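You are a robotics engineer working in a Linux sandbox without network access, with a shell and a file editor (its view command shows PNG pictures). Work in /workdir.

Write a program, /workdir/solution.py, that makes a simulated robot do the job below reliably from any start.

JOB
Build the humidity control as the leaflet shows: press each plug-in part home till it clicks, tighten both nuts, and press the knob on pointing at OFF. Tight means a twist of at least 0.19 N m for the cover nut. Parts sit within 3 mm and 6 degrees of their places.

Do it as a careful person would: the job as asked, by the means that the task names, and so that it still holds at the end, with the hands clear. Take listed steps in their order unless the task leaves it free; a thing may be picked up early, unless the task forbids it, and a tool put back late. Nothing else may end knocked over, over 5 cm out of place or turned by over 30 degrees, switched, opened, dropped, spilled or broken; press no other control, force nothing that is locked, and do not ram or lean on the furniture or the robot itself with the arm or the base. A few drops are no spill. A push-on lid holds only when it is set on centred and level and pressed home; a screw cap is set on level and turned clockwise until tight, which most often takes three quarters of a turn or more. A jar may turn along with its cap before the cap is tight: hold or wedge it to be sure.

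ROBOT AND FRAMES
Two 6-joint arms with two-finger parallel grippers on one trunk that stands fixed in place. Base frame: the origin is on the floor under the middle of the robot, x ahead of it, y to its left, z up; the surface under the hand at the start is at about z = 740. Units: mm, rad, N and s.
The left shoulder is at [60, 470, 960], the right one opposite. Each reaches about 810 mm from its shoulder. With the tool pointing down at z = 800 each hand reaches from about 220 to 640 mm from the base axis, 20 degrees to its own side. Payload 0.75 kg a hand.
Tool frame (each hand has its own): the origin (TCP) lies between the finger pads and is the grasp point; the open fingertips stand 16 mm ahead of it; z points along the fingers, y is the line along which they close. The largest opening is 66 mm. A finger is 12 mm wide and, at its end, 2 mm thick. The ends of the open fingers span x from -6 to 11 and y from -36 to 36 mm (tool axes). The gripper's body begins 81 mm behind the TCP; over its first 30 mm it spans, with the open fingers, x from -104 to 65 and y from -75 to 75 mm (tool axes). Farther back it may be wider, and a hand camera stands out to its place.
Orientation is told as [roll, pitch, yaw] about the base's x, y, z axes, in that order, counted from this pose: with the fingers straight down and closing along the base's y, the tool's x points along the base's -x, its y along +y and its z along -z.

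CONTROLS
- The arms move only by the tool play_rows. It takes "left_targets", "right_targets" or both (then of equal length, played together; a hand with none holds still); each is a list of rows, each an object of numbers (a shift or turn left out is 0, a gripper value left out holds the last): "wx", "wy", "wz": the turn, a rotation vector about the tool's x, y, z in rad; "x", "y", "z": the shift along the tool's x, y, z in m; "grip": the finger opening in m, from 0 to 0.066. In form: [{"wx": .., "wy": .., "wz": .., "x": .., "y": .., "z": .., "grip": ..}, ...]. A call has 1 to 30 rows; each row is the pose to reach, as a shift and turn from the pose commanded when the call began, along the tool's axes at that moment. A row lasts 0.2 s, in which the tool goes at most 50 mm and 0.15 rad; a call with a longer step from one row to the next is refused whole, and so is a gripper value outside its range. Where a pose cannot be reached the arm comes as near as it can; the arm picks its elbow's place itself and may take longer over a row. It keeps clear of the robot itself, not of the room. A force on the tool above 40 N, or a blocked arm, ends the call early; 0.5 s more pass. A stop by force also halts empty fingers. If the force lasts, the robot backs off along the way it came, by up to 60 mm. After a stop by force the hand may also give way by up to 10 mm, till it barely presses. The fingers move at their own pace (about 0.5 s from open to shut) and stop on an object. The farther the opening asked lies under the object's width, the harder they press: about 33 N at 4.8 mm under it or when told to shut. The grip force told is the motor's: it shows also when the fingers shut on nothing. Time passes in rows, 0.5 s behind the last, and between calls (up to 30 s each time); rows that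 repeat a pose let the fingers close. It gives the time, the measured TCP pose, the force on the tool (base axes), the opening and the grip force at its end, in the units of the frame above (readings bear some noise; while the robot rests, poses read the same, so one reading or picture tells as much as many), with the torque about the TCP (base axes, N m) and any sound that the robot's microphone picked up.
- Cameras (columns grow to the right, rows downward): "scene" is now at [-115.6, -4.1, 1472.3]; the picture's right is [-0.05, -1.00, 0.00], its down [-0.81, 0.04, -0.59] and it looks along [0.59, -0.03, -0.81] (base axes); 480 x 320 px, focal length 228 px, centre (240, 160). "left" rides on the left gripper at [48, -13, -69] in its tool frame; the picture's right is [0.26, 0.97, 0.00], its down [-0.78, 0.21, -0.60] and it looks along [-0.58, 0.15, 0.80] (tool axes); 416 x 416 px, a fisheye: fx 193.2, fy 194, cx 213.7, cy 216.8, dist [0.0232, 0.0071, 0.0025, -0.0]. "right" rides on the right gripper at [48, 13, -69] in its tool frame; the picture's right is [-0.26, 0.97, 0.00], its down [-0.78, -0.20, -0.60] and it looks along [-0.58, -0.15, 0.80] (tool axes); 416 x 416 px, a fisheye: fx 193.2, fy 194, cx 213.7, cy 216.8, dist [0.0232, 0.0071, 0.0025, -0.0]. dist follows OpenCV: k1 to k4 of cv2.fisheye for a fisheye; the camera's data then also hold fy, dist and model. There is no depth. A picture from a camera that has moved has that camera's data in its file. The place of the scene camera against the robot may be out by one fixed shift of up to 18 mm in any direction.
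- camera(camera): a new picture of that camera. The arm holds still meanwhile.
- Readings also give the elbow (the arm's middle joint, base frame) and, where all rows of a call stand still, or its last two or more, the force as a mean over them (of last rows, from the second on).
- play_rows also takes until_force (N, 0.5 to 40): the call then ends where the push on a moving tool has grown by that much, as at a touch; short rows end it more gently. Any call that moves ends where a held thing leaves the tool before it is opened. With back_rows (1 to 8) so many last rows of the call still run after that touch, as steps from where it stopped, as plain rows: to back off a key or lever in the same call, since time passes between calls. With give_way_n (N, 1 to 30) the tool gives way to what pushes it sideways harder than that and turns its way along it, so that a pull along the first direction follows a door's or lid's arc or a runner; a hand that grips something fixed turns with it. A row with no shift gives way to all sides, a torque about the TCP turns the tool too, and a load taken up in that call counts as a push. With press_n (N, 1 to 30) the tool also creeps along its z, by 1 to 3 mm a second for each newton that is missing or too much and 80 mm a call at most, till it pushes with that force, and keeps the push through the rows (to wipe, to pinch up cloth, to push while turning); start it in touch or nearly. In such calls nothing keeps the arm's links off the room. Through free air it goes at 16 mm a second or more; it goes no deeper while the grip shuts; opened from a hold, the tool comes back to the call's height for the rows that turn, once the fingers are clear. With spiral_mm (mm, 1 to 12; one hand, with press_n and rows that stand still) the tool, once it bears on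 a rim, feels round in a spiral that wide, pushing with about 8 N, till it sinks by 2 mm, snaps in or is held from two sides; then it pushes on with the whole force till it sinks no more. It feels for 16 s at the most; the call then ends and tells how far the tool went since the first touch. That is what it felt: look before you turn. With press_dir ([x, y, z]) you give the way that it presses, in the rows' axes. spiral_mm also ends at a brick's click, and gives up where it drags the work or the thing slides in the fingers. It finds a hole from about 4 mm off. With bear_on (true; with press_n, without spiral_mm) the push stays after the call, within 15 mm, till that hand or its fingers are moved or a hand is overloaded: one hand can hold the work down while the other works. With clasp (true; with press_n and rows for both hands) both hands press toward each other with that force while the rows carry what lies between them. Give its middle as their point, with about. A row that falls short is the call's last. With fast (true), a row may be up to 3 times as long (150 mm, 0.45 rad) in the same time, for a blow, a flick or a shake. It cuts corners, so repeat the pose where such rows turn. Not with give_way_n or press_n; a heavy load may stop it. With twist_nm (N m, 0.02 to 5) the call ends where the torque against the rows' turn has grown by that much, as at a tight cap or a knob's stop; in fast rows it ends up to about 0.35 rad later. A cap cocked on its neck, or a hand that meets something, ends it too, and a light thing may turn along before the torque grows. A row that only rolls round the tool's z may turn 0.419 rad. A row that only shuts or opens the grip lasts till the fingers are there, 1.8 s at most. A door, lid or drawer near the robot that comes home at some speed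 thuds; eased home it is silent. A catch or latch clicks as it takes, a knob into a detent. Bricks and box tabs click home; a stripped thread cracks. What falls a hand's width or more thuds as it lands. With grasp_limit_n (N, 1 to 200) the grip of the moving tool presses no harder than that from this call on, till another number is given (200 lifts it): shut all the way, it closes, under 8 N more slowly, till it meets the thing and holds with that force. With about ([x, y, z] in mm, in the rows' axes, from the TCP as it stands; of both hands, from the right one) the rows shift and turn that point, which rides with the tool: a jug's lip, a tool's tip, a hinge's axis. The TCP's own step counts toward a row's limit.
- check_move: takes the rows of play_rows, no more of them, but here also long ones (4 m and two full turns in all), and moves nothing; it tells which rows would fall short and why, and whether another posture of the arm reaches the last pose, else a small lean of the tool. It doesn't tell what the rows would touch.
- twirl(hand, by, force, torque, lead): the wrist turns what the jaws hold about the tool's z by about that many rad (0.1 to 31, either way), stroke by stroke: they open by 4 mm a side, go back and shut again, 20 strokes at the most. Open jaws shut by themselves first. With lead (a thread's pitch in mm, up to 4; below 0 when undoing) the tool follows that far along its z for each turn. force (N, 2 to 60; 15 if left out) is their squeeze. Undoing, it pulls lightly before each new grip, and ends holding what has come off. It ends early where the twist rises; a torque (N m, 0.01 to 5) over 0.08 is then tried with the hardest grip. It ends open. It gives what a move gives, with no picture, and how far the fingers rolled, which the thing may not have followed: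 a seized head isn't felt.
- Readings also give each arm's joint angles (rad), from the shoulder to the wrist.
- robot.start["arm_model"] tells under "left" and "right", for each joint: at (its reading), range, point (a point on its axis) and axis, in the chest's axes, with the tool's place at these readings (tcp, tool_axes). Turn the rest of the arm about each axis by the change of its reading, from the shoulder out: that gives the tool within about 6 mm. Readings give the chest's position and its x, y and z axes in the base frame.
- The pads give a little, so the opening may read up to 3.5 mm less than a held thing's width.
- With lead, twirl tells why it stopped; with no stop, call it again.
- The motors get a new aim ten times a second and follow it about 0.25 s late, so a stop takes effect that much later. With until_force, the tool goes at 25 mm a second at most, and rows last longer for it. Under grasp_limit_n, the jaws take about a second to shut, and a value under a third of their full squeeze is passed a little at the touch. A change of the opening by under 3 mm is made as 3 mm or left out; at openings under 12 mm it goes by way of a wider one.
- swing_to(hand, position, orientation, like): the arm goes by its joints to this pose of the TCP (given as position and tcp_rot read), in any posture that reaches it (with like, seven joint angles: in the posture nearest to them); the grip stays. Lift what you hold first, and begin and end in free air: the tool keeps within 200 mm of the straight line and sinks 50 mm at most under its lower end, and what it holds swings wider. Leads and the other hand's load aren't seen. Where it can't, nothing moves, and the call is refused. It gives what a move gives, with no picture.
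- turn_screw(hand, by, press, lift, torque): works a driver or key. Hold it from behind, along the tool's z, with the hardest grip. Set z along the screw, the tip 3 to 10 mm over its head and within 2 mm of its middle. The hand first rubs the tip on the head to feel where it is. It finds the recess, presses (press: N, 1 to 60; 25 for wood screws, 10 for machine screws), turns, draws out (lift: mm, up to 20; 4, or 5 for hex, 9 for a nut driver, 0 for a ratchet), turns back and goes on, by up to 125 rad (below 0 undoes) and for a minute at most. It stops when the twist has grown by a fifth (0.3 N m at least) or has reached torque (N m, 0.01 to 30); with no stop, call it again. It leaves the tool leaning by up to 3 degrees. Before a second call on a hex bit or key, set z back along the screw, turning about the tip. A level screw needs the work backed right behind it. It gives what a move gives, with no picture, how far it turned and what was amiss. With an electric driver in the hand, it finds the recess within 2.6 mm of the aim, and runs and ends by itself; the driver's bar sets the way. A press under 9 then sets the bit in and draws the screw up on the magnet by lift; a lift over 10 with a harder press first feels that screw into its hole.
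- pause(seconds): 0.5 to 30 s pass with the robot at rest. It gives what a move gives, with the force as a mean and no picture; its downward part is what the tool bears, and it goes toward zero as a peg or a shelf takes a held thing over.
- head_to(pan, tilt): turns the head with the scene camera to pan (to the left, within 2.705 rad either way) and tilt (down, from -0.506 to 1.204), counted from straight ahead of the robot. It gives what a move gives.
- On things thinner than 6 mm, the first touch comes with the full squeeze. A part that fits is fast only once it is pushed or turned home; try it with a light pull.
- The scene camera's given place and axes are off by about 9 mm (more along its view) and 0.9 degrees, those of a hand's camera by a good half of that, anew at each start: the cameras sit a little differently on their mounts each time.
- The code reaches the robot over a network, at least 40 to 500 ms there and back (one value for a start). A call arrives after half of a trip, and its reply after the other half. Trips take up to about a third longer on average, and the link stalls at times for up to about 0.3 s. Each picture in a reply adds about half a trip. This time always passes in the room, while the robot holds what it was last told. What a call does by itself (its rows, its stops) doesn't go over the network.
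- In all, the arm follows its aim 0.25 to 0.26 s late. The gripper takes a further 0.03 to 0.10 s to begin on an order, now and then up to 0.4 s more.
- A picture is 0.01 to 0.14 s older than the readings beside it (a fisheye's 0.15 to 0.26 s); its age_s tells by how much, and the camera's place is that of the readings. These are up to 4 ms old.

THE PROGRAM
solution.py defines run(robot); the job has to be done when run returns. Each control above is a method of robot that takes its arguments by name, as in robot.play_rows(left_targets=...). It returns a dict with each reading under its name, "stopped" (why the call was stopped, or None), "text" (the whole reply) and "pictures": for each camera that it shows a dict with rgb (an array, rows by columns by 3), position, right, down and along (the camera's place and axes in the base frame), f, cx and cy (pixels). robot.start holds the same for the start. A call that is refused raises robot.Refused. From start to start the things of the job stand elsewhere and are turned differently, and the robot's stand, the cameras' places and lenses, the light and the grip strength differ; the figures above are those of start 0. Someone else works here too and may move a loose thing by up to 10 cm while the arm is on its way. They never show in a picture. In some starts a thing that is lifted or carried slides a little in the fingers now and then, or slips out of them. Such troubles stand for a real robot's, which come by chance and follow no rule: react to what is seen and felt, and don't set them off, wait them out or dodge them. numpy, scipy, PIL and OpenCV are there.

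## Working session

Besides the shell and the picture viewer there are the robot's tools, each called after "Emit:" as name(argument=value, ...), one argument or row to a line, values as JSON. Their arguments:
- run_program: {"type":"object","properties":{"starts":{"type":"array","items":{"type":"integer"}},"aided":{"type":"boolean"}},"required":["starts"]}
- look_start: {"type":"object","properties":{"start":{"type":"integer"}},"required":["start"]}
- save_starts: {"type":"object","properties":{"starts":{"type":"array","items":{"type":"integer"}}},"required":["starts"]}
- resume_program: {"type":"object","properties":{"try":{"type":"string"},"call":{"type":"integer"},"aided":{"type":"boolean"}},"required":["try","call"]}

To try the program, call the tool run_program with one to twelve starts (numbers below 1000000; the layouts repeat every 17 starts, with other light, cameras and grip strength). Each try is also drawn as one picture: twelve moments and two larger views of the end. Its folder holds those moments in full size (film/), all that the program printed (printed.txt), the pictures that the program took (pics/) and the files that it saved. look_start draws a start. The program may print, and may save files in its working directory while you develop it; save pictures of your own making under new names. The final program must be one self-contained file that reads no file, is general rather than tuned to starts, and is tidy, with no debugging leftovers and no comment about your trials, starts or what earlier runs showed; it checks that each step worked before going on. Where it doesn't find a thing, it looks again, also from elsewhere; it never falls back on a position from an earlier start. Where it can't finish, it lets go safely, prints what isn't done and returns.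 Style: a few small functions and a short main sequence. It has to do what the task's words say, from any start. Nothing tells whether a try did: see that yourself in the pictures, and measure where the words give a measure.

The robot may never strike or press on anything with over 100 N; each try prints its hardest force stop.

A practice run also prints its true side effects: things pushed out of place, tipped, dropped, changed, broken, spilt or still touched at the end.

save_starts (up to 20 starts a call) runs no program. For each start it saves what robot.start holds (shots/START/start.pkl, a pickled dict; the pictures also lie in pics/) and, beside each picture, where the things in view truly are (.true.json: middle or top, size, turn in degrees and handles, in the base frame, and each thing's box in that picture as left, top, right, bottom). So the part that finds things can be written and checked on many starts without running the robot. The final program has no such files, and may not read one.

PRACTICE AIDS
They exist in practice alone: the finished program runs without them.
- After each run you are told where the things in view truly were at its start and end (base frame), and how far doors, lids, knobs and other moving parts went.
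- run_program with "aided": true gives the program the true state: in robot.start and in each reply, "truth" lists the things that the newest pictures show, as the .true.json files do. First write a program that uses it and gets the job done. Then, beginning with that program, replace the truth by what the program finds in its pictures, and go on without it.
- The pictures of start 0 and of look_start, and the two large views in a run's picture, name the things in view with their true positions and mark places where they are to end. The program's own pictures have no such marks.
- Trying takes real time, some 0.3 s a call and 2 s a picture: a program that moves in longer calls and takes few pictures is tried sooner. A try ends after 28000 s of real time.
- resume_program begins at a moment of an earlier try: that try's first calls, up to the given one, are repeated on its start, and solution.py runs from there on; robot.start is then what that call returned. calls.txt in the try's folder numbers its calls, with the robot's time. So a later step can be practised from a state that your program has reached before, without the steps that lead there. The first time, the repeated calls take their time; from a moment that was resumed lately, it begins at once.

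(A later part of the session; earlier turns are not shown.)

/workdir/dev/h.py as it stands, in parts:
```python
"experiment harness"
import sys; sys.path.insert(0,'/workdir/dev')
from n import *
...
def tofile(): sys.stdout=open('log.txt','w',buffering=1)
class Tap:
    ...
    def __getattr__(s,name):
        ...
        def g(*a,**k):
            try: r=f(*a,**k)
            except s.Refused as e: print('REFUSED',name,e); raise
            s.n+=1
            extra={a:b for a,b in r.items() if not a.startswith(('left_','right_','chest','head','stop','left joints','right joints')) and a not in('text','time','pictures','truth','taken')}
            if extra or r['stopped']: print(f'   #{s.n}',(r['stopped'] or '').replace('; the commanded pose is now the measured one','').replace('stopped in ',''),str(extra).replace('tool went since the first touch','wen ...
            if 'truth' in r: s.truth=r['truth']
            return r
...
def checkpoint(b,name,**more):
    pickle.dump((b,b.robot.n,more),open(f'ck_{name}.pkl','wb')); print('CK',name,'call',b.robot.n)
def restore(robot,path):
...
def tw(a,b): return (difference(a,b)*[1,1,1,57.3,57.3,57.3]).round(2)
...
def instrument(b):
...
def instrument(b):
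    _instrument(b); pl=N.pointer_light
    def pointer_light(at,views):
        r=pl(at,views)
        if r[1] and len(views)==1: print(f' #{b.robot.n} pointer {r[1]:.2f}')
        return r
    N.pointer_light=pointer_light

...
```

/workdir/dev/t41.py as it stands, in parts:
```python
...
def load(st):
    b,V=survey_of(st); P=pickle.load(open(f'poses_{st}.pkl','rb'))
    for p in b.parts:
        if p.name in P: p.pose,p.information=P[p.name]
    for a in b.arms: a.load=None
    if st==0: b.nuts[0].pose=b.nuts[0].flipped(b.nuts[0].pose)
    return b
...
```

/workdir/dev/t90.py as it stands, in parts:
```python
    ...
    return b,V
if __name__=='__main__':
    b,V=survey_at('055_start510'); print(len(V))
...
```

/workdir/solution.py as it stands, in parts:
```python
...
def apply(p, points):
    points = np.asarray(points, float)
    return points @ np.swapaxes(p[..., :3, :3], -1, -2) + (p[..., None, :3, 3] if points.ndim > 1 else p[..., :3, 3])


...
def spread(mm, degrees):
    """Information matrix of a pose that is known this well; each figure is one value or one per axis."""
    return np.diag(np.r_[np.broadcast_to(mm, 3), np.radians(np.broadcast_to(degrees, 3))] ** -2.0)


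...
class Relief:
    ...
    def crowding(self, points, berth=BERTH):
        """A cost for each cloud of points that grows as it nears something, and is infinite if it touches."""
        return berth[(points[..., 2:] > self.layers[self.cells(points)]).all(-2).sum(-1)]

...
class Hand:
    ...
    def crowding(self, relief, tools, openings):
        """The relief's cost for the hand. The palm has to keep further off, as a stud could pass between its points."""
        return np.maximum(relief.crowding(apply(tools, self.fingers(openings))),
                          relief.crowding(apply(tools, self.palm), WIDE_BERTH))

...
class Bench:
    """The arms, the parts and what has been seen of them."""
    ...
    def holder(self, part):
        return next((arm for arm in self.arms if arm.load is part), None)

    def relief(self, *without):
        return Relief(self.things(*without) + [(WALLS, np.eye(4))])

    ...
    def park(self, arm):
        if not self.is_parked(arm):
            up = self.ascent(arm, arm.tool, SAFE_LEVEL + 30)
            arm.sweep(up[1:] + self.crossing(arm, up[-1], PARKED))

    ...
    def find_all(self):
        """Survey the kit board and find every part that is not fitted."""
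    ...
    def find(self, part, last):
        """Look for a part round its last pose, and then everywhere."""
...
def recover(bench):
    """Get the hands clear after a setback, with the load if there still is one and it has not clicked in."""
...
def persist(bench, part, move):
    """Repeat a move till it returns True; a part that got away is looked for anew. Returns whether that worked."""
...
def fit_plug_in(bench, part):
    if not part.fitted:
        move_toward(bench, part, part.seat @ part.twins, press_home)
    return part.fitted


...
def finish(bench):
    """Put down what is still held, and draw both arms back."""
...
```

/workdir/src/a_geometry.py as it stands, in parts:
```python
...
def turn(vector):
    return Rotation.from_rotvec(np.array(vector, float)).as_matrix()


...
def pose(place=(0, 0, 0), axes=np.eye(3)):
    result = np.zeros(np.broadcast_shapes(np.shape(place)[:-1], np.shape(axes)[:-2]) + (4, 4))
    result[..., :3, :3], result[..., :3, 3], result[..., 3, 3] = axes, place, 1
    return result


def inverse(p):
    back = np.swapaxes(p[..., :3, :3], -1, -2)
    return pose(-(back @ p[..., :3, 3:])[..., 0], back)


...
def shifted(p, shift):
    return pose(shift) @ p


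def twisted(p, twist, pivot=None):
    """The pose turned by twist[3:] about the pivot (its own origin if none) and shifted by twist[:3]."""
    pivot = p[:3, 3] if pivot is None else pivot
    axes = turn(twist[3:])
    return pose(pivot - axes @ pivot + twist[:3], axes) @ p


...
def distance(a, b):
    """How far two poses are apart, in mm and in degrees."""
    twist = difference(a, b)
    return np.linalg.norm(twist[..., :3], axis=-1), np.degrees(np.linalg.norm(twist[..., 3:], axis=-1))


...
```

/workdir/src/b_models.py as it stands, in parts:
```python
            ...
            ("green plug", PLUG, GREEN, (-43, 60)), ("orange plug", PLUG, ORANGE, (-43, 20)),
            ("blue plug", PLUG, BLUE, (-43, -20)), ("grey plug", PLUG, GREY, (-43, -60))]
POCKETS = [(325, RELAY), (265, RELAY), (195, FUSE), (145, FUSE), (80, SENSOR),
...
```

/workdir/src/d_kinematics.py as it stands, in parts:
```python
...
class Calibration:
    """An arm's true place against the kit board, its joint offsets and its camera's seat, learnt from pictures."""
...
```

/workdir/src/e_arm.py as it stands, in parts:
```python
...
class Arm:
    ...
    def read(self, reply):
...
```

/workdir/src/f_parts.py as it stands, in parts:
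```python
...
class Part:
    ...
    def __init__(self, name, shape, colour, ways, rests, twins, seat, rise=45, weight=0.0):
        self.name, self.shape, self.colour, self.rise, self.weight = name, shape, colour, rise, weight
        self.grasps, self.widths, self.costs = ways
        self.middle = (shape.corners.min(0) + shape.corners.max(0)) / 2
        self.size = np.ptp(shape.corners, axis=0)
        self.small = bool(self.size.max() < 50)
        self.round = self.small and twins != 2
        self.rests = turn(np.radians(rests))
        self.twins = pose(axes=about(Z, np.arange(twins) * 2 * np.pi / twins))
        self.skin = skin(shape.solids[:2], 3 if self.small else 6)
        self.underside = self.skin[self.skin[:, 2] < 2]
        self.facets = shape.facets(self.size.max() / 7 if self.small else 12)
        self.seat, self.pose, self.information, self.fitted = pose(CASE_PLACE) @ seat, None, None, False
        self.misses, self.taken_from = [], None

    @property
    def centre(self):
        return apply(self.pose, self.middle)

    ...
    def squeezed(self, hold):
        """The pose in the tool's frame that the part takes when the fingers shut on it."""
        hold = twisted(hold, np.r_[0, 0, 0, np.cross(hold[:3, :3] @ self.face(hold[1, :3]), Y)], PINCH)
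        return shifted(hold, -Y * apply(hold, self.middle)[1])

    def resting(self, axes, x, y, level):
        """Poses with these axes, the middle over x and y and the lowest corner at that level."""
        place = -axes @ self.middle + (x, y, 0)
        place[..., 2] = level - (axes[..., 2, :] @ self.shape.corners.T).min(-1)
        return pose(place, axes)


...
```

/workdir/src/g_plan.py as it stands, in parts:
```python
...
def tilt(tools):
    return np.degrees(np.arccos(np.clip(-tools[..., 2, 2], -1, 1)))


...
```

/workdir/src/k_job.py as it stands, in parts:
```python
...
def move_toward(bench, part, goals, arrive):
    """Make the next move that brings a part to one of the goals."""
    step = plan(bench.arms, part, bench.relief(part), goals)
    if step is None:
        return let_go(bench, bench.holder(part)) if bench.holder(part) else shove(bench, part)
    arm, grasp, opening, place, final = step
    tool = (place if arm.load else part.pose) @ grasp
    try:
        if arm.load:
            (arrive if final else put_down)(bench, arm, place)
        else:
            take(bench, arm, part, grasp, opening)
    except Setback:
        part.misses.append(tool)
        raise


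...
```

```bash
cd /workdir; cat > dev/x35.py <<'EOF'
"offline: follow the planner through noisy takes and put-downs from a dropped pose"
import sys; sys.path.insert(0,'/workdir/dev')
from h import *
import n as N
R=type('R',(),dict(start=None,Refused=Exception))()
def bench_for(path,kit=None):
    b,_=restore(R,path)
    for a in b.arms:
        a.load=None
        if kit is not None: a.model=N.Calibration(a.sign,inverse(kit),a.seat)
    return b
def follow(b,p,rng,limit=24,noise=1.0,verbose=False,move=None):
    goals=p.seat@p.twins; log=[]
    for a in b.arms: a.load=None
    p.misses=[]
    def take(bench,arm,part,grasp,opening):
        tool=twisted(part.pose@grasp,noise*rng.normal(size=6)*[.7,.7,.7,.012,.012,.012])
        arm.load,arm.hold,arm.opening=part,part.squeezed(inverse(tool)@part.pose),opening-9
        part.taken_from=part.pose; part.pose=shifted(tool,32*Z)@arm.hold
        log.append(f'take {arm.name} tilt {tilt(tool):.0f} close {grasp[:3,1].round(1)}')
    def put_down(bench,arm,place):
        part=arm.load; arm.load=None
        part.pose=place; part.pose=twisted(place,noise*rng.normal(size=6)*[1,1,0,0,0,.04],part.centre)
        log.append(f'put {part.centre.round()} up {part.pose[2,:3].round(1)} yaw {np.degrees(np.arctan2(*part.pose[1::-1,1])):.0f}')
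    def arrive(bench,arm,place):
        arm.load.fitted=True; arm.load=None; log.append('FIT')
    def shove(bench,part): log.append('SHOVE'); part.fitted=None
    def let_go(bench,arm):
        part=arm.load; arm.load=None; part.pose=part.taken_from; log.append('LETGO')
    N.take,N.put_down,N.shove,N.let_go=take,put_down,shove,let_go
    p.fitted=False
    for i in range(limit):
        N.move_toward(b,p,goals,arrive)
        if verbose: print('  ',log[-1],flush=True)
        if p.fitted is not False: break
    return log
if __name__=='__main__':
    import glob
    b=bench_for('064_start723/ck_orange_plug.pkl',pose((470,-10,752),turn(Z*np.radians(float(sys.argv[1])))))
    p=next(q for q in b.parts if q.name=='blue plug'); rng=np.random.default_rng(0)
    for q in b.parts: print(q.name,q.centre.round(),q.fitted,end='; ')
    print()
    for yaw in (-164,-74,16,106):
        p.pose=p.resting(turn(Z*np.radians(yaw))@turn(Y*np.pi/2),-114,-335,0)
        t=time.time(); print('yaw',yaw); log=follow(b,p,rng,10,verbose=True); print(len(log),round(time.time()-t))
EOF
python - <<'EOF'
import json
for c in ['scene']:
    for t in json.load(open(f'/workdir/shots/10/pics/000_{c}.true.json'))['things']: print(t['name'],t.get('centre'),t.get('yaw'),t.get('tilt'))
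EOF
nproc; timeout 550 python dev/x35.py 0
```

```text
circuit board [540.0, 245.0, 796.0] -90.0 0
control cover [529.0, -389.0, 783.0] 91.0 0
plug-in relay [430.0, 358.0, 763.0] 36.0 90
plug-in relay [413.0, 227.0, 763.0] 86.0 90
purple fuse [416.0, 58.0, 756.0] -54.0 90
red fuse [295.0, 255.0, 744.0] -45.0 90
humidity sensor [422.0, 105.0, 759.0] 57.0 90
green terminal plug [325.0, -207.0, 758.0] 57.0 90
orange terminal plug [335.0, -64.0, 758.0] -67.0 90
blue terminal plug [375.0, -270.0, 765.0] -90.0 0
grey terminal plug [375.0, -150.0, 765.0] -90.0 0
cover nut [415.0, -335.0, 758.0] -90.0 0
cover nut [300.0, -399.0, 747.0] -43.0 0
control knob [387.0, -3.0, 762.0] 75.0 0
control kit board [470.0, -10.0, 750.0] -90.0 0
control case [515.0, -10.0, 787.0] -90.0 0
2
case [45.  0. 36.] True; circuit board [45.  0. 47.] True; red fuse [43. 30. 28.] True; purple fuse [43. 60. 28.] True; sensor [ 41. -48.  32.] True; first relay [81. -5. 33.] True; second relay [ 81. -52.  33.] True; green plug [ 2. 60. 29.] True; orange plug [ 2. 20. 29.] True; blue plug [-150. -298.    6.] False; grey plug [ -70. -149.    6.] False; cover [  85. -268.   31.] False; left nut [  44. -401.   -6.] False; right nut [-159. -354.    7.] False; knob [-105.  -23.   10.] False; 
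yaw -164
   take right tilt 35 close [-0.  -1.  -0.2]
   FIT
2 2
yaw -74
   take right tilt 44 close [0. 1. 0.]
   FIT
2 2
yaw 16
   take right tilt 10 close [-0.  1. -0.]
   put [ -55. -229.    6.] up [-1.  0.  0.] yaw -119
   take right tilt 46 close [-0. -1. -0.]
   FIT
4 10
yaw 106
   take right tilt 45 close [0. 1. 0.]
   FIT
2 2
```

```bash
cd /workdir; sed -n 690,790p runs/067_start860/calls.txt | cut -c1-220; ls runs/067_start860/pics | tail -8; cat runs/067_start860/pics/$(ls runs/067_start860/pics | grep json | tail -1)
```

```text
690 1135.2 s play_rows
691 1135.3 s camera
692 1136.5 s play_rows
693 1137.5 s play_rows
694 1138.3 s play_rows
695 1139.4 s play_rows
696 1141.4 s play_rows
697 1142.5 s play_rows
698 1143.7 s play_rows
699 1144.9 s play_rows
700 1145.0 s camera
701 1148.1 s play_rows
702 1149.5 s play_rows
703 1150.5 s play_rows
704 1150.6 s camera
705 1152.3 s play_rows
706 1153.5 s play_rows
707 1154.5 s play_rows
708 1155.6 s play_rows
709 1156.4 s play_rows
710 1157.6 s play_rows
711 1158.8 s play_rows
712 1160.4 s play_rows
713 1160.5 s camera
714 1167.5 s play_rows
715 1169.1 s play_rows
716 1170.1 s play_rows
717 1170.2 s camera
718 1171.9 s play_rows
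719 1172.7 s play_rows
720 1173.5 s play_rows
721 1173.6 s camera
722 1174.9 s play_rows
723 1175.7 s play_rows
724 1176.5 s play_rows
725 1177.3 s play_rows
726 1178.2 s play_rows
727 1179.0 s play_rows
728 1180.0 s play_rows
729 1182.0 s play_rows
730 1183.0 s play_rows
731 1184.3 s play_rows
732 1185.5 s play_rows
733 1185.6 s camera
734 1188.6 s play_rows
735 1190.0 s play_rows
736 1191.0 s play_rows
737 1191.1 s camera
738 1192.8 s play_rows
739 1193.9 s play_rows
740 1194.9 s play_rows
741 1195.7 s play_rows
742 1197.0 s play_rows
743 1198.2 s play_rows
744 1199.8 s play_rows
745 1199.9 s camera
746 1206.0 s play_rows
747 1207.6 s play_rows
748 1208.6 s play_rows
749 1208.7 s camera
750 1210.4 s play_rows
751 1210.5 s camera
752 1211.7 s play_rows
753 1212.5 s play_rows
754 1213.4 s play_rows
755 1214.2 s play_rows
756 1215.2 s play_rows
757 1217.3 s play_rows
758 1218.3 s play_rows
759 1219.5 s play_rows
760 1220.7 s play_rows
761 1220.8 s camera
762 1223.9 s play_rows
763 1225.3 s play_rows
764 1226.4 s play_rows
765 1226.5 s camera
766 1228.2 s play_rows
767 1229.4 s play_rows
768 1230.4 s play_rows
769 1231.2 s play_rows
770 1232.1 s play_rows
771 1233.0 s play_rows
772 1233.8 s play_rows
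773 1235.0 s play_rows
774 1236.2 s play_rows
775 1237.8 s play_rows
776 1237.9 s camera
777 1245.2 s play_rows
778 1247.0 s play_rows
779 1248.0 s play_rows
780 1248.1 s camera
781 1249.8 s play_rows
782 1250.6 s play_rows
783 1251.4 s play_rows
784 1251.5 s camera
785 1252.8 s play_rows
786 1253.6 s play_rows
787 1254.4 s play_rows
788 1255.2 s play_rows
789 1256.1 s play_rows
790 1257.1 s play_rows
979_right.json
979_right.png
983_right.json
983_right.png
987_right.json
987_right.png
996_right.json
996_right.png
{"position": [342.1, -348.0, 889.4], "right": [-0.9461, -0.3017, -0.1173], "down": [-0.3122, 0.9464, 0.0838], "along": [0.0858, 0.1159, -0.9896], "f": 193.2, "cx": 213.7, "cy": 216.8, "fy": 194.0, "dist": [0.0232, 0.0071, 0.0025, -0.0], "model": "fisheye", "age_s": 0.238}
```

View /workdir/v/loop860.png

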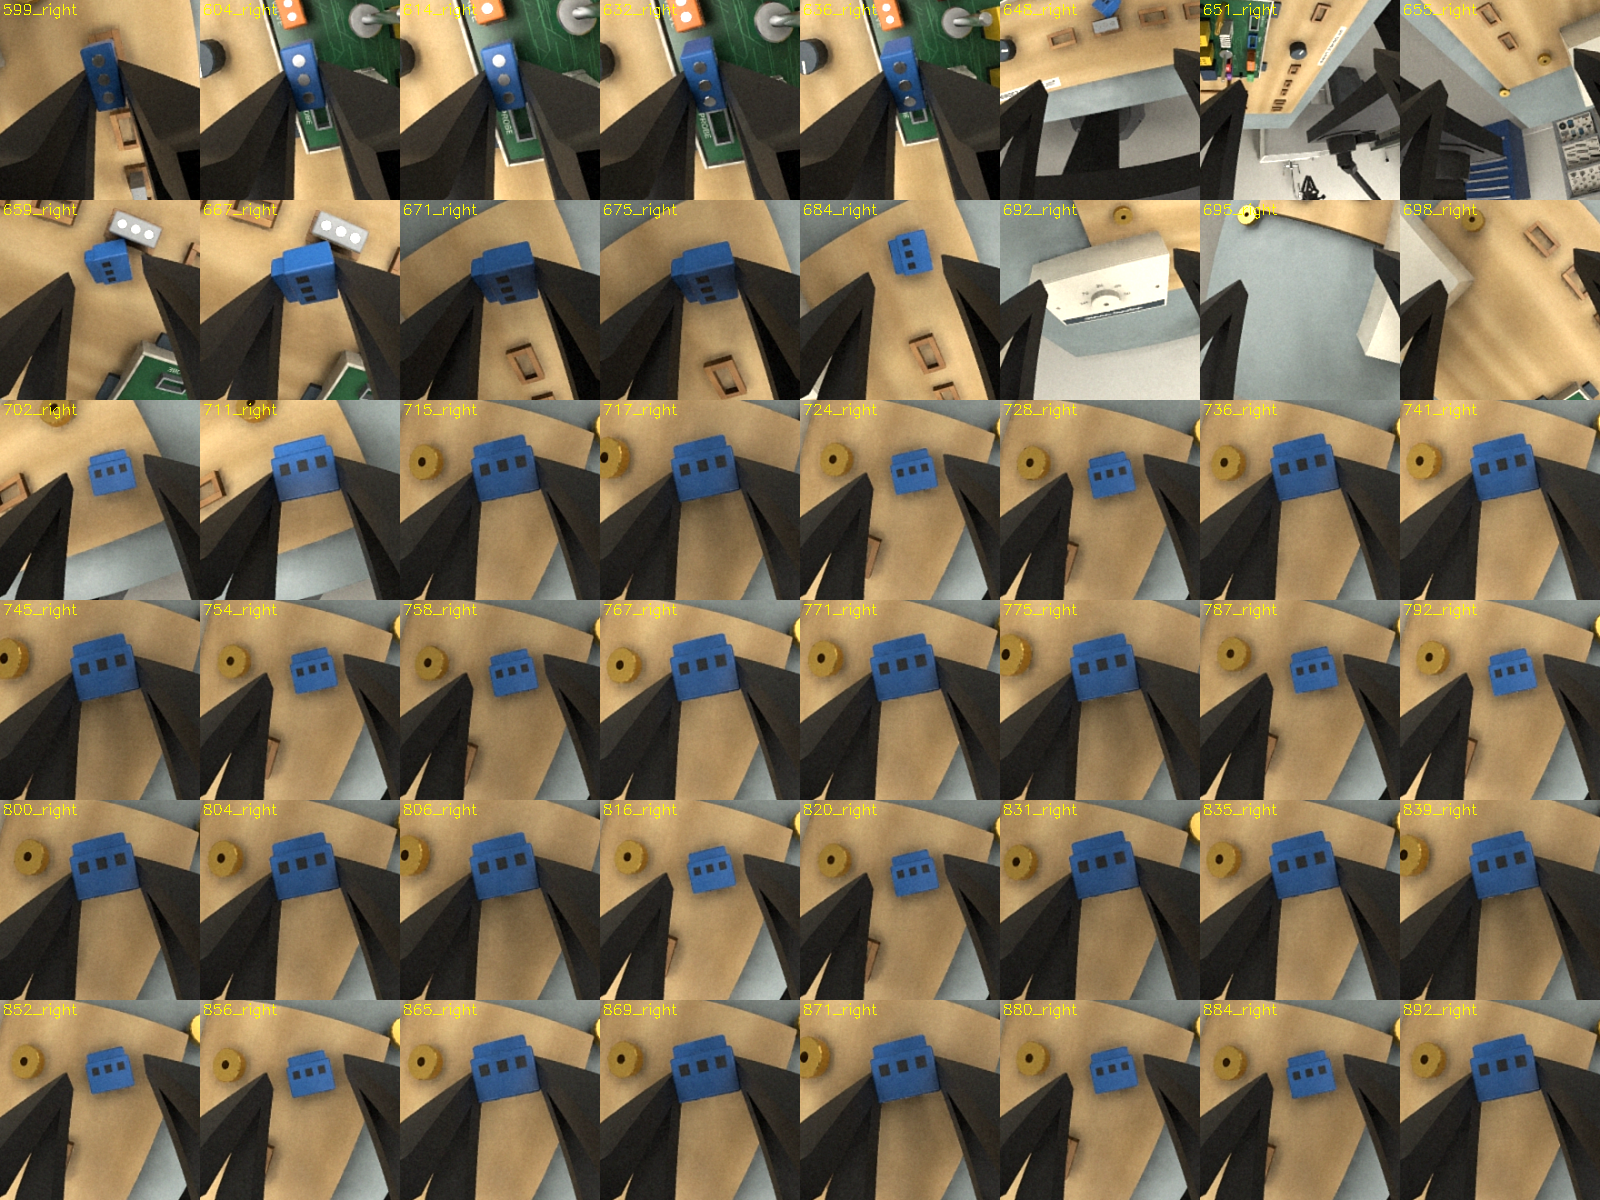

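```bash
cd /workdir; python - <<'EOF'
s=open('dev/x35.py').read()
s=s.replace("tool=twisted(part.pose@grasp,noise*rng.normal(size=6)*[.7,.7,.7,.012,.012,.012])","tool=twisted(part.pose@grasp,bias+.3*noise*rng.normal(size=6)*[.7,.7,.7,.012,.012,.012])")
s=s.replace("    p.misses=[]\n","    p.misses=[]; bias=noise*rng.normal(size=6)*[1,1,1,.02,.02,.02]\n")
s=s[:s.index("if __name__")]+'''
def layout860(yaw=0):
    b=bench_for('064_start723/ck_orange_plug.pkl',pose((470,-10,752),turn(Z*np.radians(yaw))))
    P={q.name:q for q in b.parts}
    P['grey plug'].pose=pose((-95,-140,0)); P['cover'].pose=pose((59,-379,0),turn(Z*np.pi))
    P['left nut'].pose=pose((-55,-325,0)); P['right nut'].pose=pose((-170,-389,-12)); P['knob'].pose=pose((-83,7,0))
    return b,P
if __name__=='__main__':
    b,P=layout860(); p=P['blue plug']; rng=np.random.default_rng(int(sys.argv[1]))
    for k in range(16):
        yaw=(-164,16)[k%2]+rng.normal()*3
        p.pose=p.resting(turn(Z*np.radians(yaw))@turn(Y*np.pi/2),-114,-335,0)
        t=time.time(); log=follow(b,p,rng,10); print(round(yaw),len(log),round(time.time()-t),log if len(log)>4 else log[0],flush=True)
'''
open('dev/x35.py','w').write(s)
EOF
(timeout 500 python dev/x35.py 1 > /tmp/a.txt &) ; timeout 500 python dev/x35.py 2; sleep 5; cat /tmp/a.txt
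```

```text
-163 2 2 take right tilt 35 close [-0.   1.  -0.2]
14 4 13 take right tilt 10 close [-0.  1. -0.]
-167 2 2 take right tilt 36 close [-0. -1. -0.]
12 4 12 take right tilt 13 close [-0.  1. -0.]
-167 2 2 take right tilt 36 close [-0.  -1.  -0.2]
13 4 12 take right tilt 10 close [0. 1. 0.]
-161 2 2 take right tilt 35 close [0. 1. 0.]
14 4 12 take right tilt 11 close [-0.  1. -0.]
-167 2 2 take right tilt 35 close [-0.  -1.  -0.2]
15 4 12 take right tilt 8 close [-0.  1. -0.]
-163 4 9 take right tilt 33 close [-0.   1.  -0.2]
17 4 12 take right tilt 13 close [0. 1. 0.]
-169 2 2 take right tilt 36 close [-0. -1. -0.]
15 4 12 take right tilt 9 close [-0.  1. -0.]
-160 2 2 take right tilt 48 close [-0.   1.  -0.2]
24 4 12 take right tilt 9 close [-0.  1. -0.]
-163 2 2 take right tilt 40 close [-0.   1.  -0.2]
16 4 13 take right tilt 9 close [0. 1. 0.]
-163 2 2 take right tilt 36 close [-0.  -1.  -0.2]
14 4 13 take right tilt 11 close [0. 1. 0.]
-165 2 2 take right tilt 35 close [-0.  -1.  -0.2]
17 4 12 take right tilt 11 close [-0.  1. -0.]
-164 2 2 take right tilt 34 close [-0.  -1.  -0.2]
18 4 12 take right tilt 9 close [-0.  1. -0.]
-167 2 2 take right tilt 34 close [-0. -1. -0.]
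18 4 12 take right tilt 10 close [-0.  1. -0.]
-165 2 2 take right tilt 36 close [-0.  -1.  -0.2]
17 4 12 take right tilt 8 close [0. 1. 0.]
-167 2 2 take right tilt 37 close [-0. -1. -0.]
15 4 12 take right tilt 9 close [0. 1. 0.]
-164 2 2 take right tilt 35 close [-0.  -1.  -0.2]
18 4 12 take right tilt 9 close [-0.  1. -0.]
```

```bash
cd /workdir; cat > dev/x36.py <<'EOF'
"resume inside the regrasp loop with a freshly surveyed bench; log the planned against the real hold"
from h import *
import h
N.stroke=None
def fresh_bench(robot,fitted):
    pics={}
    for c in ('scene','left','right'): r=robot.camera(camera=c); pics[c]=r['pictures'][c]
    t=Tap(robot); t.start={**r,'pictures':pics}
    b=Bench(t)
    for p in [b.pcb]+b.plug_ins[:fitted]: p.pose,p.fitted,p.information=p.seat,True,spread(1,.5)
    instrument(b)
    for a in b.arms: b.park(a)
    b.find_all()
    for p in b.parts: print(p.name,None if p.pose is None else p.centre.round(),end='; ')
    print(); return b
def run(robot):
    tofile(); b=fresh_bench(robot,7); p=b.plug_ins[7]; checkpoint(b,'found')
    tk=N.take
    def take(bench,arm,part,grasp,opening):
        tk(bench,arm,part,grasp,opening)
        if arm.load:
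            print('HOLD miss in part frame',tw(inverse(arm.hold),grasp).round(1),'opening',arm.opening,'planned',opening)
            checkpoint(b,f'held{b.robot.n}',grasp=grasp)
    N.take=take
    for i in range(10):
        try:
            if N.fit_plug_in(b,p): break
        except Setback as e:
            print('SETBACK',e); recover(b)
            if not p.fitted and b.holder(p) is None: last,p.pose=p.pose,None; b.find(p,last)
    print('fitted',p.fitted); finish(b)
EOF
printf "import sys; sys.path.insert(0,'/workdir/dev')\nfrom x36 import run\n" > solution.py
```

```text
(no output)
```

Emit:
resume_program(
  try="067_start860",
  call=733,
  aided=false,
)

```text
start 860: the program crashed; ended at 1186 s after 3 calls; force stops 0; side effects: none; picture: runs/068_start860/film.png
truly, at the start (base frame, mm): circuit board middle [540.0, 245.0, 796.0], turned -90.0 degrees; control cover middle [529.0, -389.0, 783.0], turned 91.0 degrees; plug-in relay middle [430.0, 358.0, 763.0], turned 36.0 degrees; plug-in relay middle [413.0, 227.0, 763.0], turned 86.0 degrees; purple fuse middle [416.0, 58.0, 756.0], turned -54.0 degrees; red fuse middle [295.0, 255.0, 744.0], turned -45.0 degrees; humidity sensor middle [422.0, 105.0, 759.0], turned 57.0 degrees; green terminal plug middle [325.0, -207.0, 758.0], turned 57.0 degrees; orange terminal plug middle [335.0, -64.0, 758.0], turned -67.0 degrees; blue terminal plug middle [375.0, -270.0, 765.0], turned -90.0 degrees; grey terminal plug middle [375.0, -150.0, 765.0], turned -90.0 degrees; cover nut middle [415.0, -335.0, 758.0], turned -90.0 degrees; cover nut middle [300.0, -399.0, 747.0], turned -43.0 degrees; control knob middle [387.0, -3.0, 762.0], turned 75.0 degrees; control kit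 board middle [470.0, -10.0, 750.0], turned -90.0 degrees; control case middle [515.0, -10.0, 787.0], turned -90.0 degrees
truly, at the end (base frame, mm): circuit board middle [515.0, -11.0, 800.0], turned -90.0 degrees; control cover middle [529.0, -389.0, 783.0], turned 91.0 degrees; plug-in relay middle [551.0, -63.0, 786.0], turned 90.0 degrees; plug-in relay middle [551.0, -16.0, 786.0], turned 91.0 degrees; purple fuse middle [513.0, 49.0, 780.0], turned 89.0 degrees; red fuse middle [513.0, 19.0, 780.0], turned 90.0 degrees; humidity sensor middle [511.0, -59.0, 784.0], turned 91.0 degrees; green terminal plug middle [472.0, 49.0, 781.0], turned 91.0 degrees; orange terminal plug middle [472.0, 9.0, 781.0], turned 91.0 degrees; blue terminal plug middle [356.0, -343.0, 758.0], turned -149.0 degrees; grey terminal plug middle [375.0, -150.0, 765.0], turned -91.0 degrees; cover nut middle [415.0, -335.0, 758.0], turned -90.0 degrees; cover nut middle [300.0, -399.0, 747.0], turned -43.0 degrees; control knob middle [387.0, -3.0, 762.0], turned 75.0 degrees; control kit board middle [470.0, -10.0, 750.0], turned -90.0 degrees; control case middle [516.0, -11.0, 787.0], turned -90.0 degrees
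Traceback (most recent call last):
  File "/workdir/dev/x36.py", line 17, in run
    tofile(); b=fresh_bench(robot,7); p=b.plug_ins[7]; checkpoint(b,'found')
                ~~~~~~~~~~~^^^^^^^^^
  File "/workdir/dev/x36.py", line 9, in fresh_bench
    b=Bench(t)
  File "/workdir/src/i_bench.py", line 39, in __init__
    self.robot, self.arms = robot, [Arm(robot, name, kit) for name in ("left", "right")]
                                    ~~~^^^^^^^^^^^^^^^^^^
  File "/workdir/src/e_arm.py", line 15, in __init__
    self.read(robot.start)
    ~~~~~~~~~^^^^^^^^^^^^^
  File "/workdir/src/e_arm.py", line 34, in read
    self.reply, self.opening = reply, reply[self.name + "_opening"]
                                      ~~~~~^^^^^^^^^^^^^^^^^^^^^^^^
KeyError: 'left_opening'
```

```bash
cd /workdir; sed -i "s/    t=Tap(robot); t.start=/    r=robot.pause(seconds=0.5); t=Tap(robot); t.start=/" dev/x36.py
```

```text
(no output)
```

Emit:
resume_program(
  try="067_start860",
  call=733,
  aided=false,
)

```text
start 860: the program ran to its end; ended at 1480 s after 186 calls; force stops 0; side effects: none; picture: runs/069_start860/film.png
truly, at the start (base frame, mm): circuit board middle [540.0, 245.0, 796.0], turned -90.0 degrees; control cover middle [529.0, -389.0, 783.0], turned 91.0 degrees; plug-in relay middle [430.0, 358.0, 763.0], turned 36.0 degrees; plug-in relay middle [413.0, 227.0, 763.0], turned 86.0 degrees; purple fuse middle [416.0, 58.0, 756.0], turned -54.0 degrees; red fuse middle [295.0, 255.0, 744.0], turned -45.0 degrees; humidity sensor middle [422.0, 105.0, 759.0], turned 57.0 degrees; green terminal plug middle [325.0, -207.0, 758.0], turned 57.0 degrees; orange terminal plug middle [335.0, -64.0, 758.0], turned -67.0 degrees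; blue terminal plug middle [375.0, -270.0, 765.0], turned -90.0 degrees; grey terminal plug middle [375.0, -150.0, 765.0], turned -90.0 degrees; cover nut middle [415.0, -335.0, 758.0], turned -90.0 degrees; cover nut middle [300.0, -399.0, 747.0], turned -43.0 degrees; control knob middle [387.0, -3.0, 762.0], turned 75.0 degrees; control kit board middle [470.0, -10.0, 750.0], turned -90.0 degrees; control case middle [515.0, -10.0, 787.0], turned -90.0 degrees
truly, at the end (base frame, mm): circuit board middle [515.0, -11.0, 800.0], turned -90.0 degrees; control cover middle [529.0, -389.0, 783.0], turned 91.0 degrees; plug-in relay middle [551.0, -63.0, 786.0], turned 90.0 degrees; plug-in relay middle [551.0, -16.0, 786.0], turned 91.0 degrees; purple fuse middle [513.0, 49.0, 780.0], turned 89.0 degrees; red fuse middle [513.0, 19.0, 780.0], turned 90.0 degrees; humidity sensor middle [511.0, -59.0, 784.0], turned 91.0 degrees; green terminal plug middle [472.0, 49.0, 781.0], turned 91.0 degrees; orange terminal plug middle [472.0, 9.0, 781.0], turned 91.0 degrees; blue terminal plug middle [355.0, -344.0, 758.0], turned -150.0 degrees; grey terminal plug middle [375.0, -150.0, 765.0], turned -91.0 degrees; cover nut middle [415.0, -335.0, 758.0], turned -90.0 degrees; cover nut middle [300.0, -399.0, 747.0], turned -43.0 degrees; control knob middle [387.0, -3.0, 762.0], turned 75.0 degrees
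```

```bash
cd /workdir; cp bak/solution_067.py solution.py; grep -v -e match -e settled runs/069_start860/log.txt | cut -c1-260 | head -70; ls runs/069_start860
```

```text
#46 FOUND 14 views [('cover', [59.0, -379.0, 31.0])]
#46 FOUND 14 views []
case [45.  0. 36.]; circuit board [45.  0. 47.]; red fuse [43. 30. 28.]; purple fuse [43. 60. 28.]; sensor [ 41. -48.  32.]; first relay [81. -5. 33.]; second relay [ 81. -52.  33.]; green plug [ 2. 60. 29.]; orange plug [ 2. 20. 29.]; blue plug [-114. -333.  
CK found call 46
#46 PLAN blue plug right [-114. -333.    7.] tilts 35.0 55.0 pinch [ 0. -0. 16.] [ 0.  1. -0.] cam up -0.8 o 37 sl 0.33 True
 #50 confirm blue plug 0.91 True [-0.3  0.1  0.   0.   0.   0.3]
 #55 grip [0] 26.8 moved [1.4 0.7 0.1]
 #58 hold [0.78 0.78] True [ 0.7  0.1 -1.6 -0.7  2.6  0. ] drift [ 0.1 -0.1  0. ]
HOLD miss in part frame [ 0.7  0.2 -0.8 -0.4 -3.  -0.5] opening 26.8 planned 37.0
CK held58 call 58
#58 PLAN blue plug right held tilts 35.0 32.0 pinch [ 1. -0. 16.] [ 0.  1. -0.] cam up 0.5 o 36 sl 0.62 [-109. -346.    6.]
 #62 hold [0.77 0.77] True [ 0.   0.   0.  -0.   0.  -0.1] drift [-0.6 -0.9  0.4]
 #64 hold [0.78 0.78] True [-0.   0.   0.  -0.  -0.1  0.1] drift [-0.2 -0.2  0.2]
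 #67 grip [36.8] 36.8 moved [-0.3  0.  -0. ]
 #71 confirm blue plug 0.9 True [-0.1  0.5  0.2 -0.  -0.   0.8]
#71 PLAN blue plug right [-115. -334.    7.] tilts 35.0 55.0 pinch [-0. -0. 16.] [ 0.  1. -0.] cam up -0.8 o 37 sl 0.33 True
 #75 confirm blue plug 0.9 True [-0.2 -0.1  0.1  0.   0.  -0.1]
 #80 grip [0] 26.8 moved [ 0.  -0.2 -0.4]
 #83 hold [0.75 0.76] True [ 1.2  0.1 -2.1 -0.5  3.1  0. ] drift [ 0.2 -0.1  0. ]
HOLD miss in part frame [ 0.3  0.1 -0.4 -0.3 -3.2 -0.4] opening 26.8 planned 37.0
CK held83 call 83
#83 PLAN blue plug right held tilts 35.0 32.0 pinch [ 1. -0. 16.] [ 0.  1. -0.] cam up 0.5 o 36 sl 0.62 [-109. -346.    6.]
 #87 hold [0.76 0.77] True [ 0.  -0.  -0.   0.  -0.1 -0.1] drift [ 0.4  0.2 -0.2]
 #89 hold [0.77 0.77] True [-0.   0.   0.1  0.  -0.2  0.1] drift [-1.2 -0.8  0.7]
 #93 grip [36.8] 36.8 moved [-0.1  0.3 -0. ]
 #97 confirm blue plug 0.89 True [ 0.9  1.2  0.3 -0.  -0.1  0.7]
#97 PLAN blue plug right [-113. -333.    7.] tilts 35.0 55.0 pinch [ 0.  0. 16.] [0. 1. 0.] cam up -0.8 o 37 sl 0.33 True
 #101 confirm blue plug 0.89 True [-0.1 -0.1  0.1 -0.  -0.  -0. ]
 #106 grip [0] 26.8 moved [ 0.1 -0.1 -0.2]
 #109 hold [0.77 0.77] True [ 1.3  0.2 -1.7 -0.6  2.9  0.2] drift [ 0.4 -0.2 -0. ]
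HOLD miss in part frame [ 0.4  0.1 -0.4 -0.4 -3.  -0.4] opening 26.8 planned 37.0
CK held109 call 109
#109 PLAN blue plug right held tilts 35.0 32.0 pinch [ 1. -0. 16.] [ 0.  1. -0.] cam up 0.5 o 36 sl 0.63 [-109. -346.    6.]
 #113 hold [0.76 0.77] True [ 0.   0.  -0.  -0.1 -0.2 -0.1] drift [-0.3 -0.1  0.1]
 #116 hold [0.77 0.78] True [-0.  -0.   0.1 -0.  -0.2 -0. ] drift [-0.   0.1  0. ]
 #123 grip [36.8] 36.8 moved [-0.1  0.  -0. ]
 #127 confirm blue plug 0.89 True [-0.2  0.   0.3 -0.  -0.   0.6]
#127 PLAN blue plug right [-114. -334.    7.] tilts 35.0 55.0 pinch [ 0. -0. 16.] [ 0.  1. -0.] cam up -0.8 o 37 sl 0.33 True
 #131 confirm blue plug 0.89 True [-0.1 -0.1  0.2 -0.  -0.  -0.1]
 #136 grip [0] 26.8 moved [ 0.1  0.1 -0.7]
 #139 hold [0.77 0.77] True [ 1.1 -0.1 -1.3 -0.1  2.5 -0.6] drift [ 0.4  0.8 -0.4]
HOLD miss in part frame [ 0.8 -0.   0.5  0.4 -2.8 -0.4] opening 26.8 planned 37.0
CK held139 call 139
#139 PLAN blue plug right held tilts 35.0 32.0 pinch [ 1. -0. 17.] [0. 1. 0.] cam up 0.5 o 36 sl 0.64 [-109. -346.    6.]
 #143 hold [0.77 0.77] True [ 0.   0.  -0.   0.  -0.1 -0. ] drift [-0.4 -0.1  0.1]
 #145 hold [0.78 0.79] True [-0.  -0.   0.   0.1 -0.1  0. ] drift [-0.  -0.2  0.1]
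 #149 grip [36.8] 36.8 moved [-0.2  0.2 -0. ]
 #153 confirm blue plug 0.89 True [-0.3  0.4  0.3 -0.  -0.1  0.3]
#153 PLAN blue plug right [-116. -335.    7.] tilts 35.0 55.0 pinch [ 0.  0. 16.] [-0.  1.  0.] cam up -0.8 o 37 sl 0.33 True
 #157 confirm blue plug 0.86 True [-0.9 -0.8 -0.6 -0.1  0.1  0.1]
 #164 grip [0] 26.8 moved [ 0.  -0.   0.1]
 #167 hold [0.76 0.76] True [ 0.9 -0.2 -0.6 -0.1  2.5 -1.1] drift [-0.1  0.2 -0. ]
HOLD miss in part frame [-0.1 -0.1 -0.   0.9 -2.3 -0.7] opening 26.8 planned 37.0
CK held167 call 167
#167 PLAN blue plug right held tilts 35.0 33.0 pinch [ 0. -0. 16.] [0. 1. 0.] cam up 0.5 o 36 sl 0.64 [-109. -346.    6.]
 #171 hold [0.76 0.77] True [-0.  -0.   0.   0.2 -0.1  0.1] drift [-0.2 -0.1  0.1]
 #174 hold [0.77 0.78] True [-0.1 -0.   0.1  0.  -0.2  0. ] drift [ 0.7 -0.3 -0. ]
 #177 grip [36.8] 36.8 moved [-0.2  0.1  0.1]
 #181 confirm blue plug 0.9 True [-1.   0.2  0.2 -0.  -0.   0.4]
fitted False
calls.txt
ck_found.pkl
ck_held109.pkl
ck_held139.pkl
ck_held167.pkl
ck_held58.pkl
ck_held83.pkl
film
film.png
log.txt
my_0050c.png
my_0058h.png
my_0062h.png
my_0064h.png
my_0071c.png
my_0075c.png
my_0083h.png
my_0087h.png
my_0089h.png
my_0097c.png
my_0101c.png
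my_0109h.png
my_0113h.png
my_0116h.png
my_0127c.png
my_0131c.png
my_0139h.png
my_0143h.png
my_0145h.png
my_0153c.png
my_0157c.png
my_0167h.png
my_0171h.png
my_0174h.png
my_0181c.png
pics
printed.txt
solution.py
```

```bash
cd /workdir; cp -r src bak/src_067; python - <<'EOF'
s=open('src/k_job.py').read()
old='''    tool = (place if arm.load else part.pose) @ grasp
    try:
        if arm.load:
            (arrive if final else put_down)(bench, arm, place)
        else:
            take(bench, arm, part, grasp, opening)
'''
new='''    tool, taken_for, part.taken_for = (place if arm.load else part.pose) @ grasp, part.taken_for, None
    if taken_for is not None and distance(tool, taken_for)[0] > 12:
        part.misses.append(taken_for)  # the hold has turned out unfit for the move that it was meant for
    try:
        if arm.load:
            (arrive if final else put_down)(bench, arm, place)
        else:
            take(bench, arm, part, grasp, opening)
            part.taken_for = place @ grasp if arm.load else None
'''
assert old in s
open('src/k_job.py','w').write(s.replace(old,new))
s=open('src/f_parts.py').read()
old="        self.misses, self.taken_from = [], None\n"
assert old in s
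open('src/f_parts.py','w').write(s.replace(old,"        self.misses, self.taken_from, self.taken_for = [], None, None\n"))
EOF
cat > dev/x37.py <<'EOF'
import sys; sys.path.insert(0,'/workdir/dev')
from x35 import *
import x35
b=bench_for('069_start860/ck_found.pkl'); p=b.plug_ins[7]; p0=p.pose
class Rng:
    "first draw is the steady bias"
    def __init__(s,bias): s.b=bias; s.r=np.random.default_rng(0)
    def normal(s,size):
        b,s.b=s.b,None
        return s.r.normal(size=size) if b is None else b
for sg in map(float,sys.argv[1:]):
    p.pose=p0; p.taken_for=None; ax=p0[:3,1]
    print('bias',sg); log=follow(b,p,Rng(np.r_[0,0,0,ax*np.radians(sg)/.02]),24,verbose=True); print(len(log),len(p.misses))
EOF
(timeout 500 python dev/x37.py 3 5 > /tmp/a.txt &) ; timeout 500 python dev/x37.py -3 -5; sleep 20; cat /tmp/a.txt
```

```text
bias -3.0
   take right tilt 32 close [ 0.  1. -0.]
   put [-114. -334.    6.] up [-1.  0.  0.] yaw -150
   take right tilt 42 close [-0. -1. -0.]
   FIT
4 1
bias -5.0
   take right tilt 30 close [ 0.  1. -0.]
   put [-114. -334.    6.] up [-1.  0.  0.] yaw -150
   take right tilt 40 close [-0. -1. -0.]
   FIT
4 1
bias 3.0
   take right tilt 38 close [ 0.  1. -0.]
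   FIT
2 0
bias 5.0
   take right tilt 40 close [ 0.  1. -0.]
   FIT
2 0
```

```bash
cd /workdir; cat > dev/x38.py <<'EOF'
"offline: random dropped poses with a steady hold error; how many moves till the part is fitted"
import sys; sys.path.insert(0,'/workdir/dev')
from x35 import *
seed=int(sys.argv[1]); rng=np.random.default_rng(seed); t0=time.time()
CK=['ck_circuit_board','ck_red_fuse','ck_purple_fuse','ck_sensor','ck_first_relay','ck_second_relay','ck_green_plug','ck_orange_plug','ck_blue_plug',None,'ck_cover','ck_left_nut']
dirs=sorted(glob.glob('/workdir/runs/064_start*'))
while time.time()-t0<float(sys.argv[2]):
    k=rng.choice([0,1,2,3,4,5,6,7,7,8,8,10,11]); d=dirs[rng.integers(len(dirs))].split('/')[-1]
    try: b=bench_for(f'{d}/{CK[k]}.pkl')
    except FileNotFoundError: continue
    p=b.parts[2+k]; rel=b.relief(p)
    for _ in range(200):
        x,y=rng.uniform(-150,100),rng.uniform(-370,370)
        rest=p.rests[1] if k<9 and rng.random()<.8 else p.rests[rng.integers(len(p.rests))]
        at=p.resting(turn(Z*rng.uniform(0,6.283))@rest,x,y,0)
        if np.isfinite(rel.crowding(apply(shifted(at,4.2*Z),p.skin))): break
    p.pose=at; p.taken_for=None; t=time.time()
    log=follow(b,p,rng,20,noise=1.5)
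    print(d,p.name,round(x),round(y),len(log),log[-1],round(time.time()-t),log if len(log)>8 else '',flush=True)
EOF
(python dev/x38.py 1 1500 > /tmp/mc1.txt 2>&1 &)
python - <<'EOF'
s=open('/workdir/dev/x36.py').read()
s=s[:s.index("def run")]+'''def run(robot):
    tofile(); b=fresh_bench(robot,7)
    for part,move in [(b.plug_ins[7],N.fit_plug_in),(b.plug_ins[8],N.fit_plug_in)]: print('RESULT',part.name,N.persist(b,part,move))
    finish(b)
'''
open('/workdir/dev/x39.py','w').write(s)
EOF
printf "import sys; sys.path.insert(0,'/workdir/dev')\nfrom x39 import run\n" > solution.py
```

```text
(no output)
```

Emit:
resume_program(
  try="067_start860",
  call=733,
  aided=false,
)

```text
start 860: the program ran to its end; ended at 1465 s after 159 calls; force stops 0; side effects: none; picture: runs/070_start860/film.png
truly, at the start (base frame, mm): circuit board middle [540.0, 245.0, 796.0], turned -90.0 degrees; control cover middle [529.0, -389.0, 783.0], turned 91.0 degrees; plug-in relay middle [430.0, 358.0, 763.0], turned 36.0 degrees; plug-in relay middle [413.0, 227.0, 763.0], turned 86.0 degrees; purple fuse middle [416.0, 58.0, 756.0], turned -54.0 degrees; red fuse middle [295.0, 255.0, 744.0], turned -45.0 degrees; humidity sensor middle [422.0, 105.0, 759.0], turned 57.0 degrees; green terminal plug middle [325.0, -207.0, 758.0], turned 57.0 degrees; orange terminal plug middle [335.0, -64.0, 758.0], turned -67.0 degrees; blue terminal plug middle [375.0, -270.0, 765.0], turned -90.0 degrees; grey terminal plug middle [375.0, -150.0, 765.0], turned -90.0 degrees; cover nut middle [415.0, -335.0, 758.0], turned -90.0 degrees; cover nut middle [300.0, -399.0, 747.0], turned -43.0 degrees; control knob middle [387.0, -3.0, 762.0], turned 75.0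 degrees; control kit board middle [470.0, -10.0, 750.0], turned -90.0 degrees; control case middle [515.0, -10.0, 787.0], turned -90.0 degrees
truly, at the end (base frame, mm): circuit board middle [517.0, -10.0, 800.0], turned -90.0 degrees; control cover middle [529.0, -389.0, 783.0], turned 91.0 degrees; plug-in relay middle [552.0, -62.0, 786.0], turned 90.0 degrees; plug-in relay middle [553.0, -15.0, 786.0], turned 91.0 degrees; purple fuse middle [515.0, 50.0, 780.0], turned 89.0 degrees; red fuse middle [515.0, 20.0, 780.0], turned 89.0 degrees; humidity sensor middle [513.0, -58.0, 784.0], turned 91.0 degrees; green terminal plug middle [473.0, 50.0, 781.0], turned 91.0 degrees; orange terminal plug middle [474.0, 9.0, 781.0], turned 91.0 degrees; blue terminal plug middle [473.0, -31.0, 781.0], turned 91.0 degrees; grey terminal plug middle [473.0, -71.0, 781.0], turned 90.0 degrees; cover nut middle [415.0, -335.0, 758.0], turned -90.0 degrees; cover nut middle [300.0, -399.0, 747.0], turned -43.0 degrees; control knob middle [387.0, -3.0, 762.0], turned 75.0 degrees
```

```bash
cd /workdir; cp bak/solution_067.py solution.py; grep -e PLAN -e RESULT -e snap -e plug: runs/070_start860/log.txt | cut -c1-200; cat /tmp/mc1.txt | cut -c1-600
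```

```text
#46 PLAN blue plug right [-114. -333.    7.] tilts 35.0 55.0 pinch [ 0. -0. 16.] [ 0.  1. -0.] cam up -0.8 o 37 sl 0.33 True
#60 PLAN blue plug right held tilts 35.0 32.0 pinch [ 1.  0. 16.] [ 0.  1. -0.] cam up 0.5 o 36 sl 0.63 [-109. -346.    6.]
#75 PLAN blue plug right [-115. -335.    7.] tilts 45.0 45.0 pinch [ 0.  0. 16.] [ 0. -1. -0.] cam up 0.7 o 37 sl 0.35 True
#89 PLAN blue plug right held tilts 46.0 45.0 pinch [ 2. -0. 16.] [ 0. -1. -0.] cam up 0.7 o 36 sl 0.36 True
   #107  {'heard': 'snap'} [0.6, 1.21, 21.66]
RESULT blue plug True
#112 PLAN grey plug right [ -96. -140.   13.] tilts 10.0 10.0 pinch [ 0.  0. 16.] [-1. -0. -0.] cam up 0.2 o 22 sl 0.33 True
#128 PLAN grey plug right held tilts 11.0 10.0 pinch [ 0. -0. 15.] [-1.  -0.  -0.1] cam up 0.2 o 21 sl 0.28 True
   #149  {'heard': 'snap'} [1.75, 1.73, 24.29]
RESULT grey plug True
064_start727 orange plug -29 356 2 FIT 2 
064_start708 second relay 10 261 4 FIT 12 
064_start732 grey plug 80 242 2 FIT 2 
064_start728 blue plug -45 -292 2 FIT 2 
064_start722 first relay -56 -59 2 FIT 5 
064_start713 red fuse 44 215 4 FIT 6 
064_start732 right nut -20 -141 4 FIT 6 
064_start723 green plug -53 216 2 FIT 2 
064_start720 right nut 29 -166 2 FIT 2 
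064_start728 purple fuse -78 -298 4 FIT 5 
064_start728 second relay -34 -302 4 FIT 12 
064_start727 purple fuse -54 45 2 FIT 2 
064_start708 red fuse -138 -319 4 FIT 5 
064_start725 blue plug -56 91 4 FIT 5 
064_start725 orange plug -125 -17 2 FIT 2 
064_start729 sensor -69 31 2 FIT 2 
064_start725 sensor -45 -20 2 FIT 2 
064_start736 right nut 64 -206 2 FIT 0 
064_start723 sensor 29 344 2 FIT 2 
064_start736 first relay 48 130 4 FIT 7 
064_start725 blue plug -47 138 2 FIT 2 
064_start729 grey plug -6 213 4 FIT 4 
064_start736 second relay 74 -169 6 FIT 16 
064_start728 second relay 59 -208 4 FIT 10 
064_start733 right nut 28 -221 4 FIT 5 
064_start708 blue plug 86 225 4 FIT 5 
064_start708 blue plug -35 139 4 FIT 5 
064_start728 green plug 55 -195 4 FIT 5 
064_start713 blue plug -44 162 4 FIT 5 
064_start725 orange plug -117 128 2 FIT 2 
064_start708 purple fuse -20 -183 4 FIT 5 
064_start733 purple fuse -75 -23 4 FIT 6 
064_start713 grey plug -71 358 4 FIT 5 
064_start733 sensor -34 252 4 FIT 4 
064_start722 purple fuse -93 359 2 FIT 2 
064_start722 orange plug 42 -158 2 FIT 2 
064_start732 blue plug -33 135 4 FIT 8 
064_start732 orange plug -29 344 2 FIT 2 
064_start720 orange plug 57 170 2 FIT 2 
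064_start722 green plug -44 -219 2 FIT 2 
064_start727 blue plug 37 340 4 FIT 11 
064_start736 sensor 95 -147 4 FIT 7 
064_start728 first relay -24 322 2 FIT 4 
064_start736 red fuse -113 -321 4 FIT 4 
064_start708 green plug -112 -294 4 FIT 5 
064_start723 left nut -16 -355 2 FIT 2 
064_start736 right nut -143 271 4 FIT 1 
064_start725 purple fuse -125 -109 4 FIT 5 
064_start729 first relay 90 139 4 FIT 8 
064_start736 left nut -127 -317 2 FIT 1 
064_start729 orange plug -91 -327 4 FIT 13 
064_start727 first relay -142 202 2 FIT 4 
064_start729 blue plug -123 154 4 FIT 4 
064_start722 purple fuse -59 281 2 FIT 2 
064_start733 red fuse -21 368 4 FIT 4 
064_start727 blue plug -86 -334 2 FIT 2 
064_start722 blue plug -129 -98 2 FIT 2 
064_start736 blue plug 21 -150 2 FIT 2 
064_start733 blue plug 22 -365 4 FIT 9 
064_start723 purple fuse -38 243 4 FIT 9 
064_start728 sensor 2 -216 2 FIT 2 
064_start723 grey plug -131 -327 2 FIT 2 
064_start723 right nut -5 -125 4 FIT 5 
064_start728 second relay -42 -41 2 FIT 4 
064_start725 blue plug -27 357 4 FIT 4 
064_start727 first relay -69 44 2 FIT 4 
064_start723 second relay -18 310 4 FIT 10 
```

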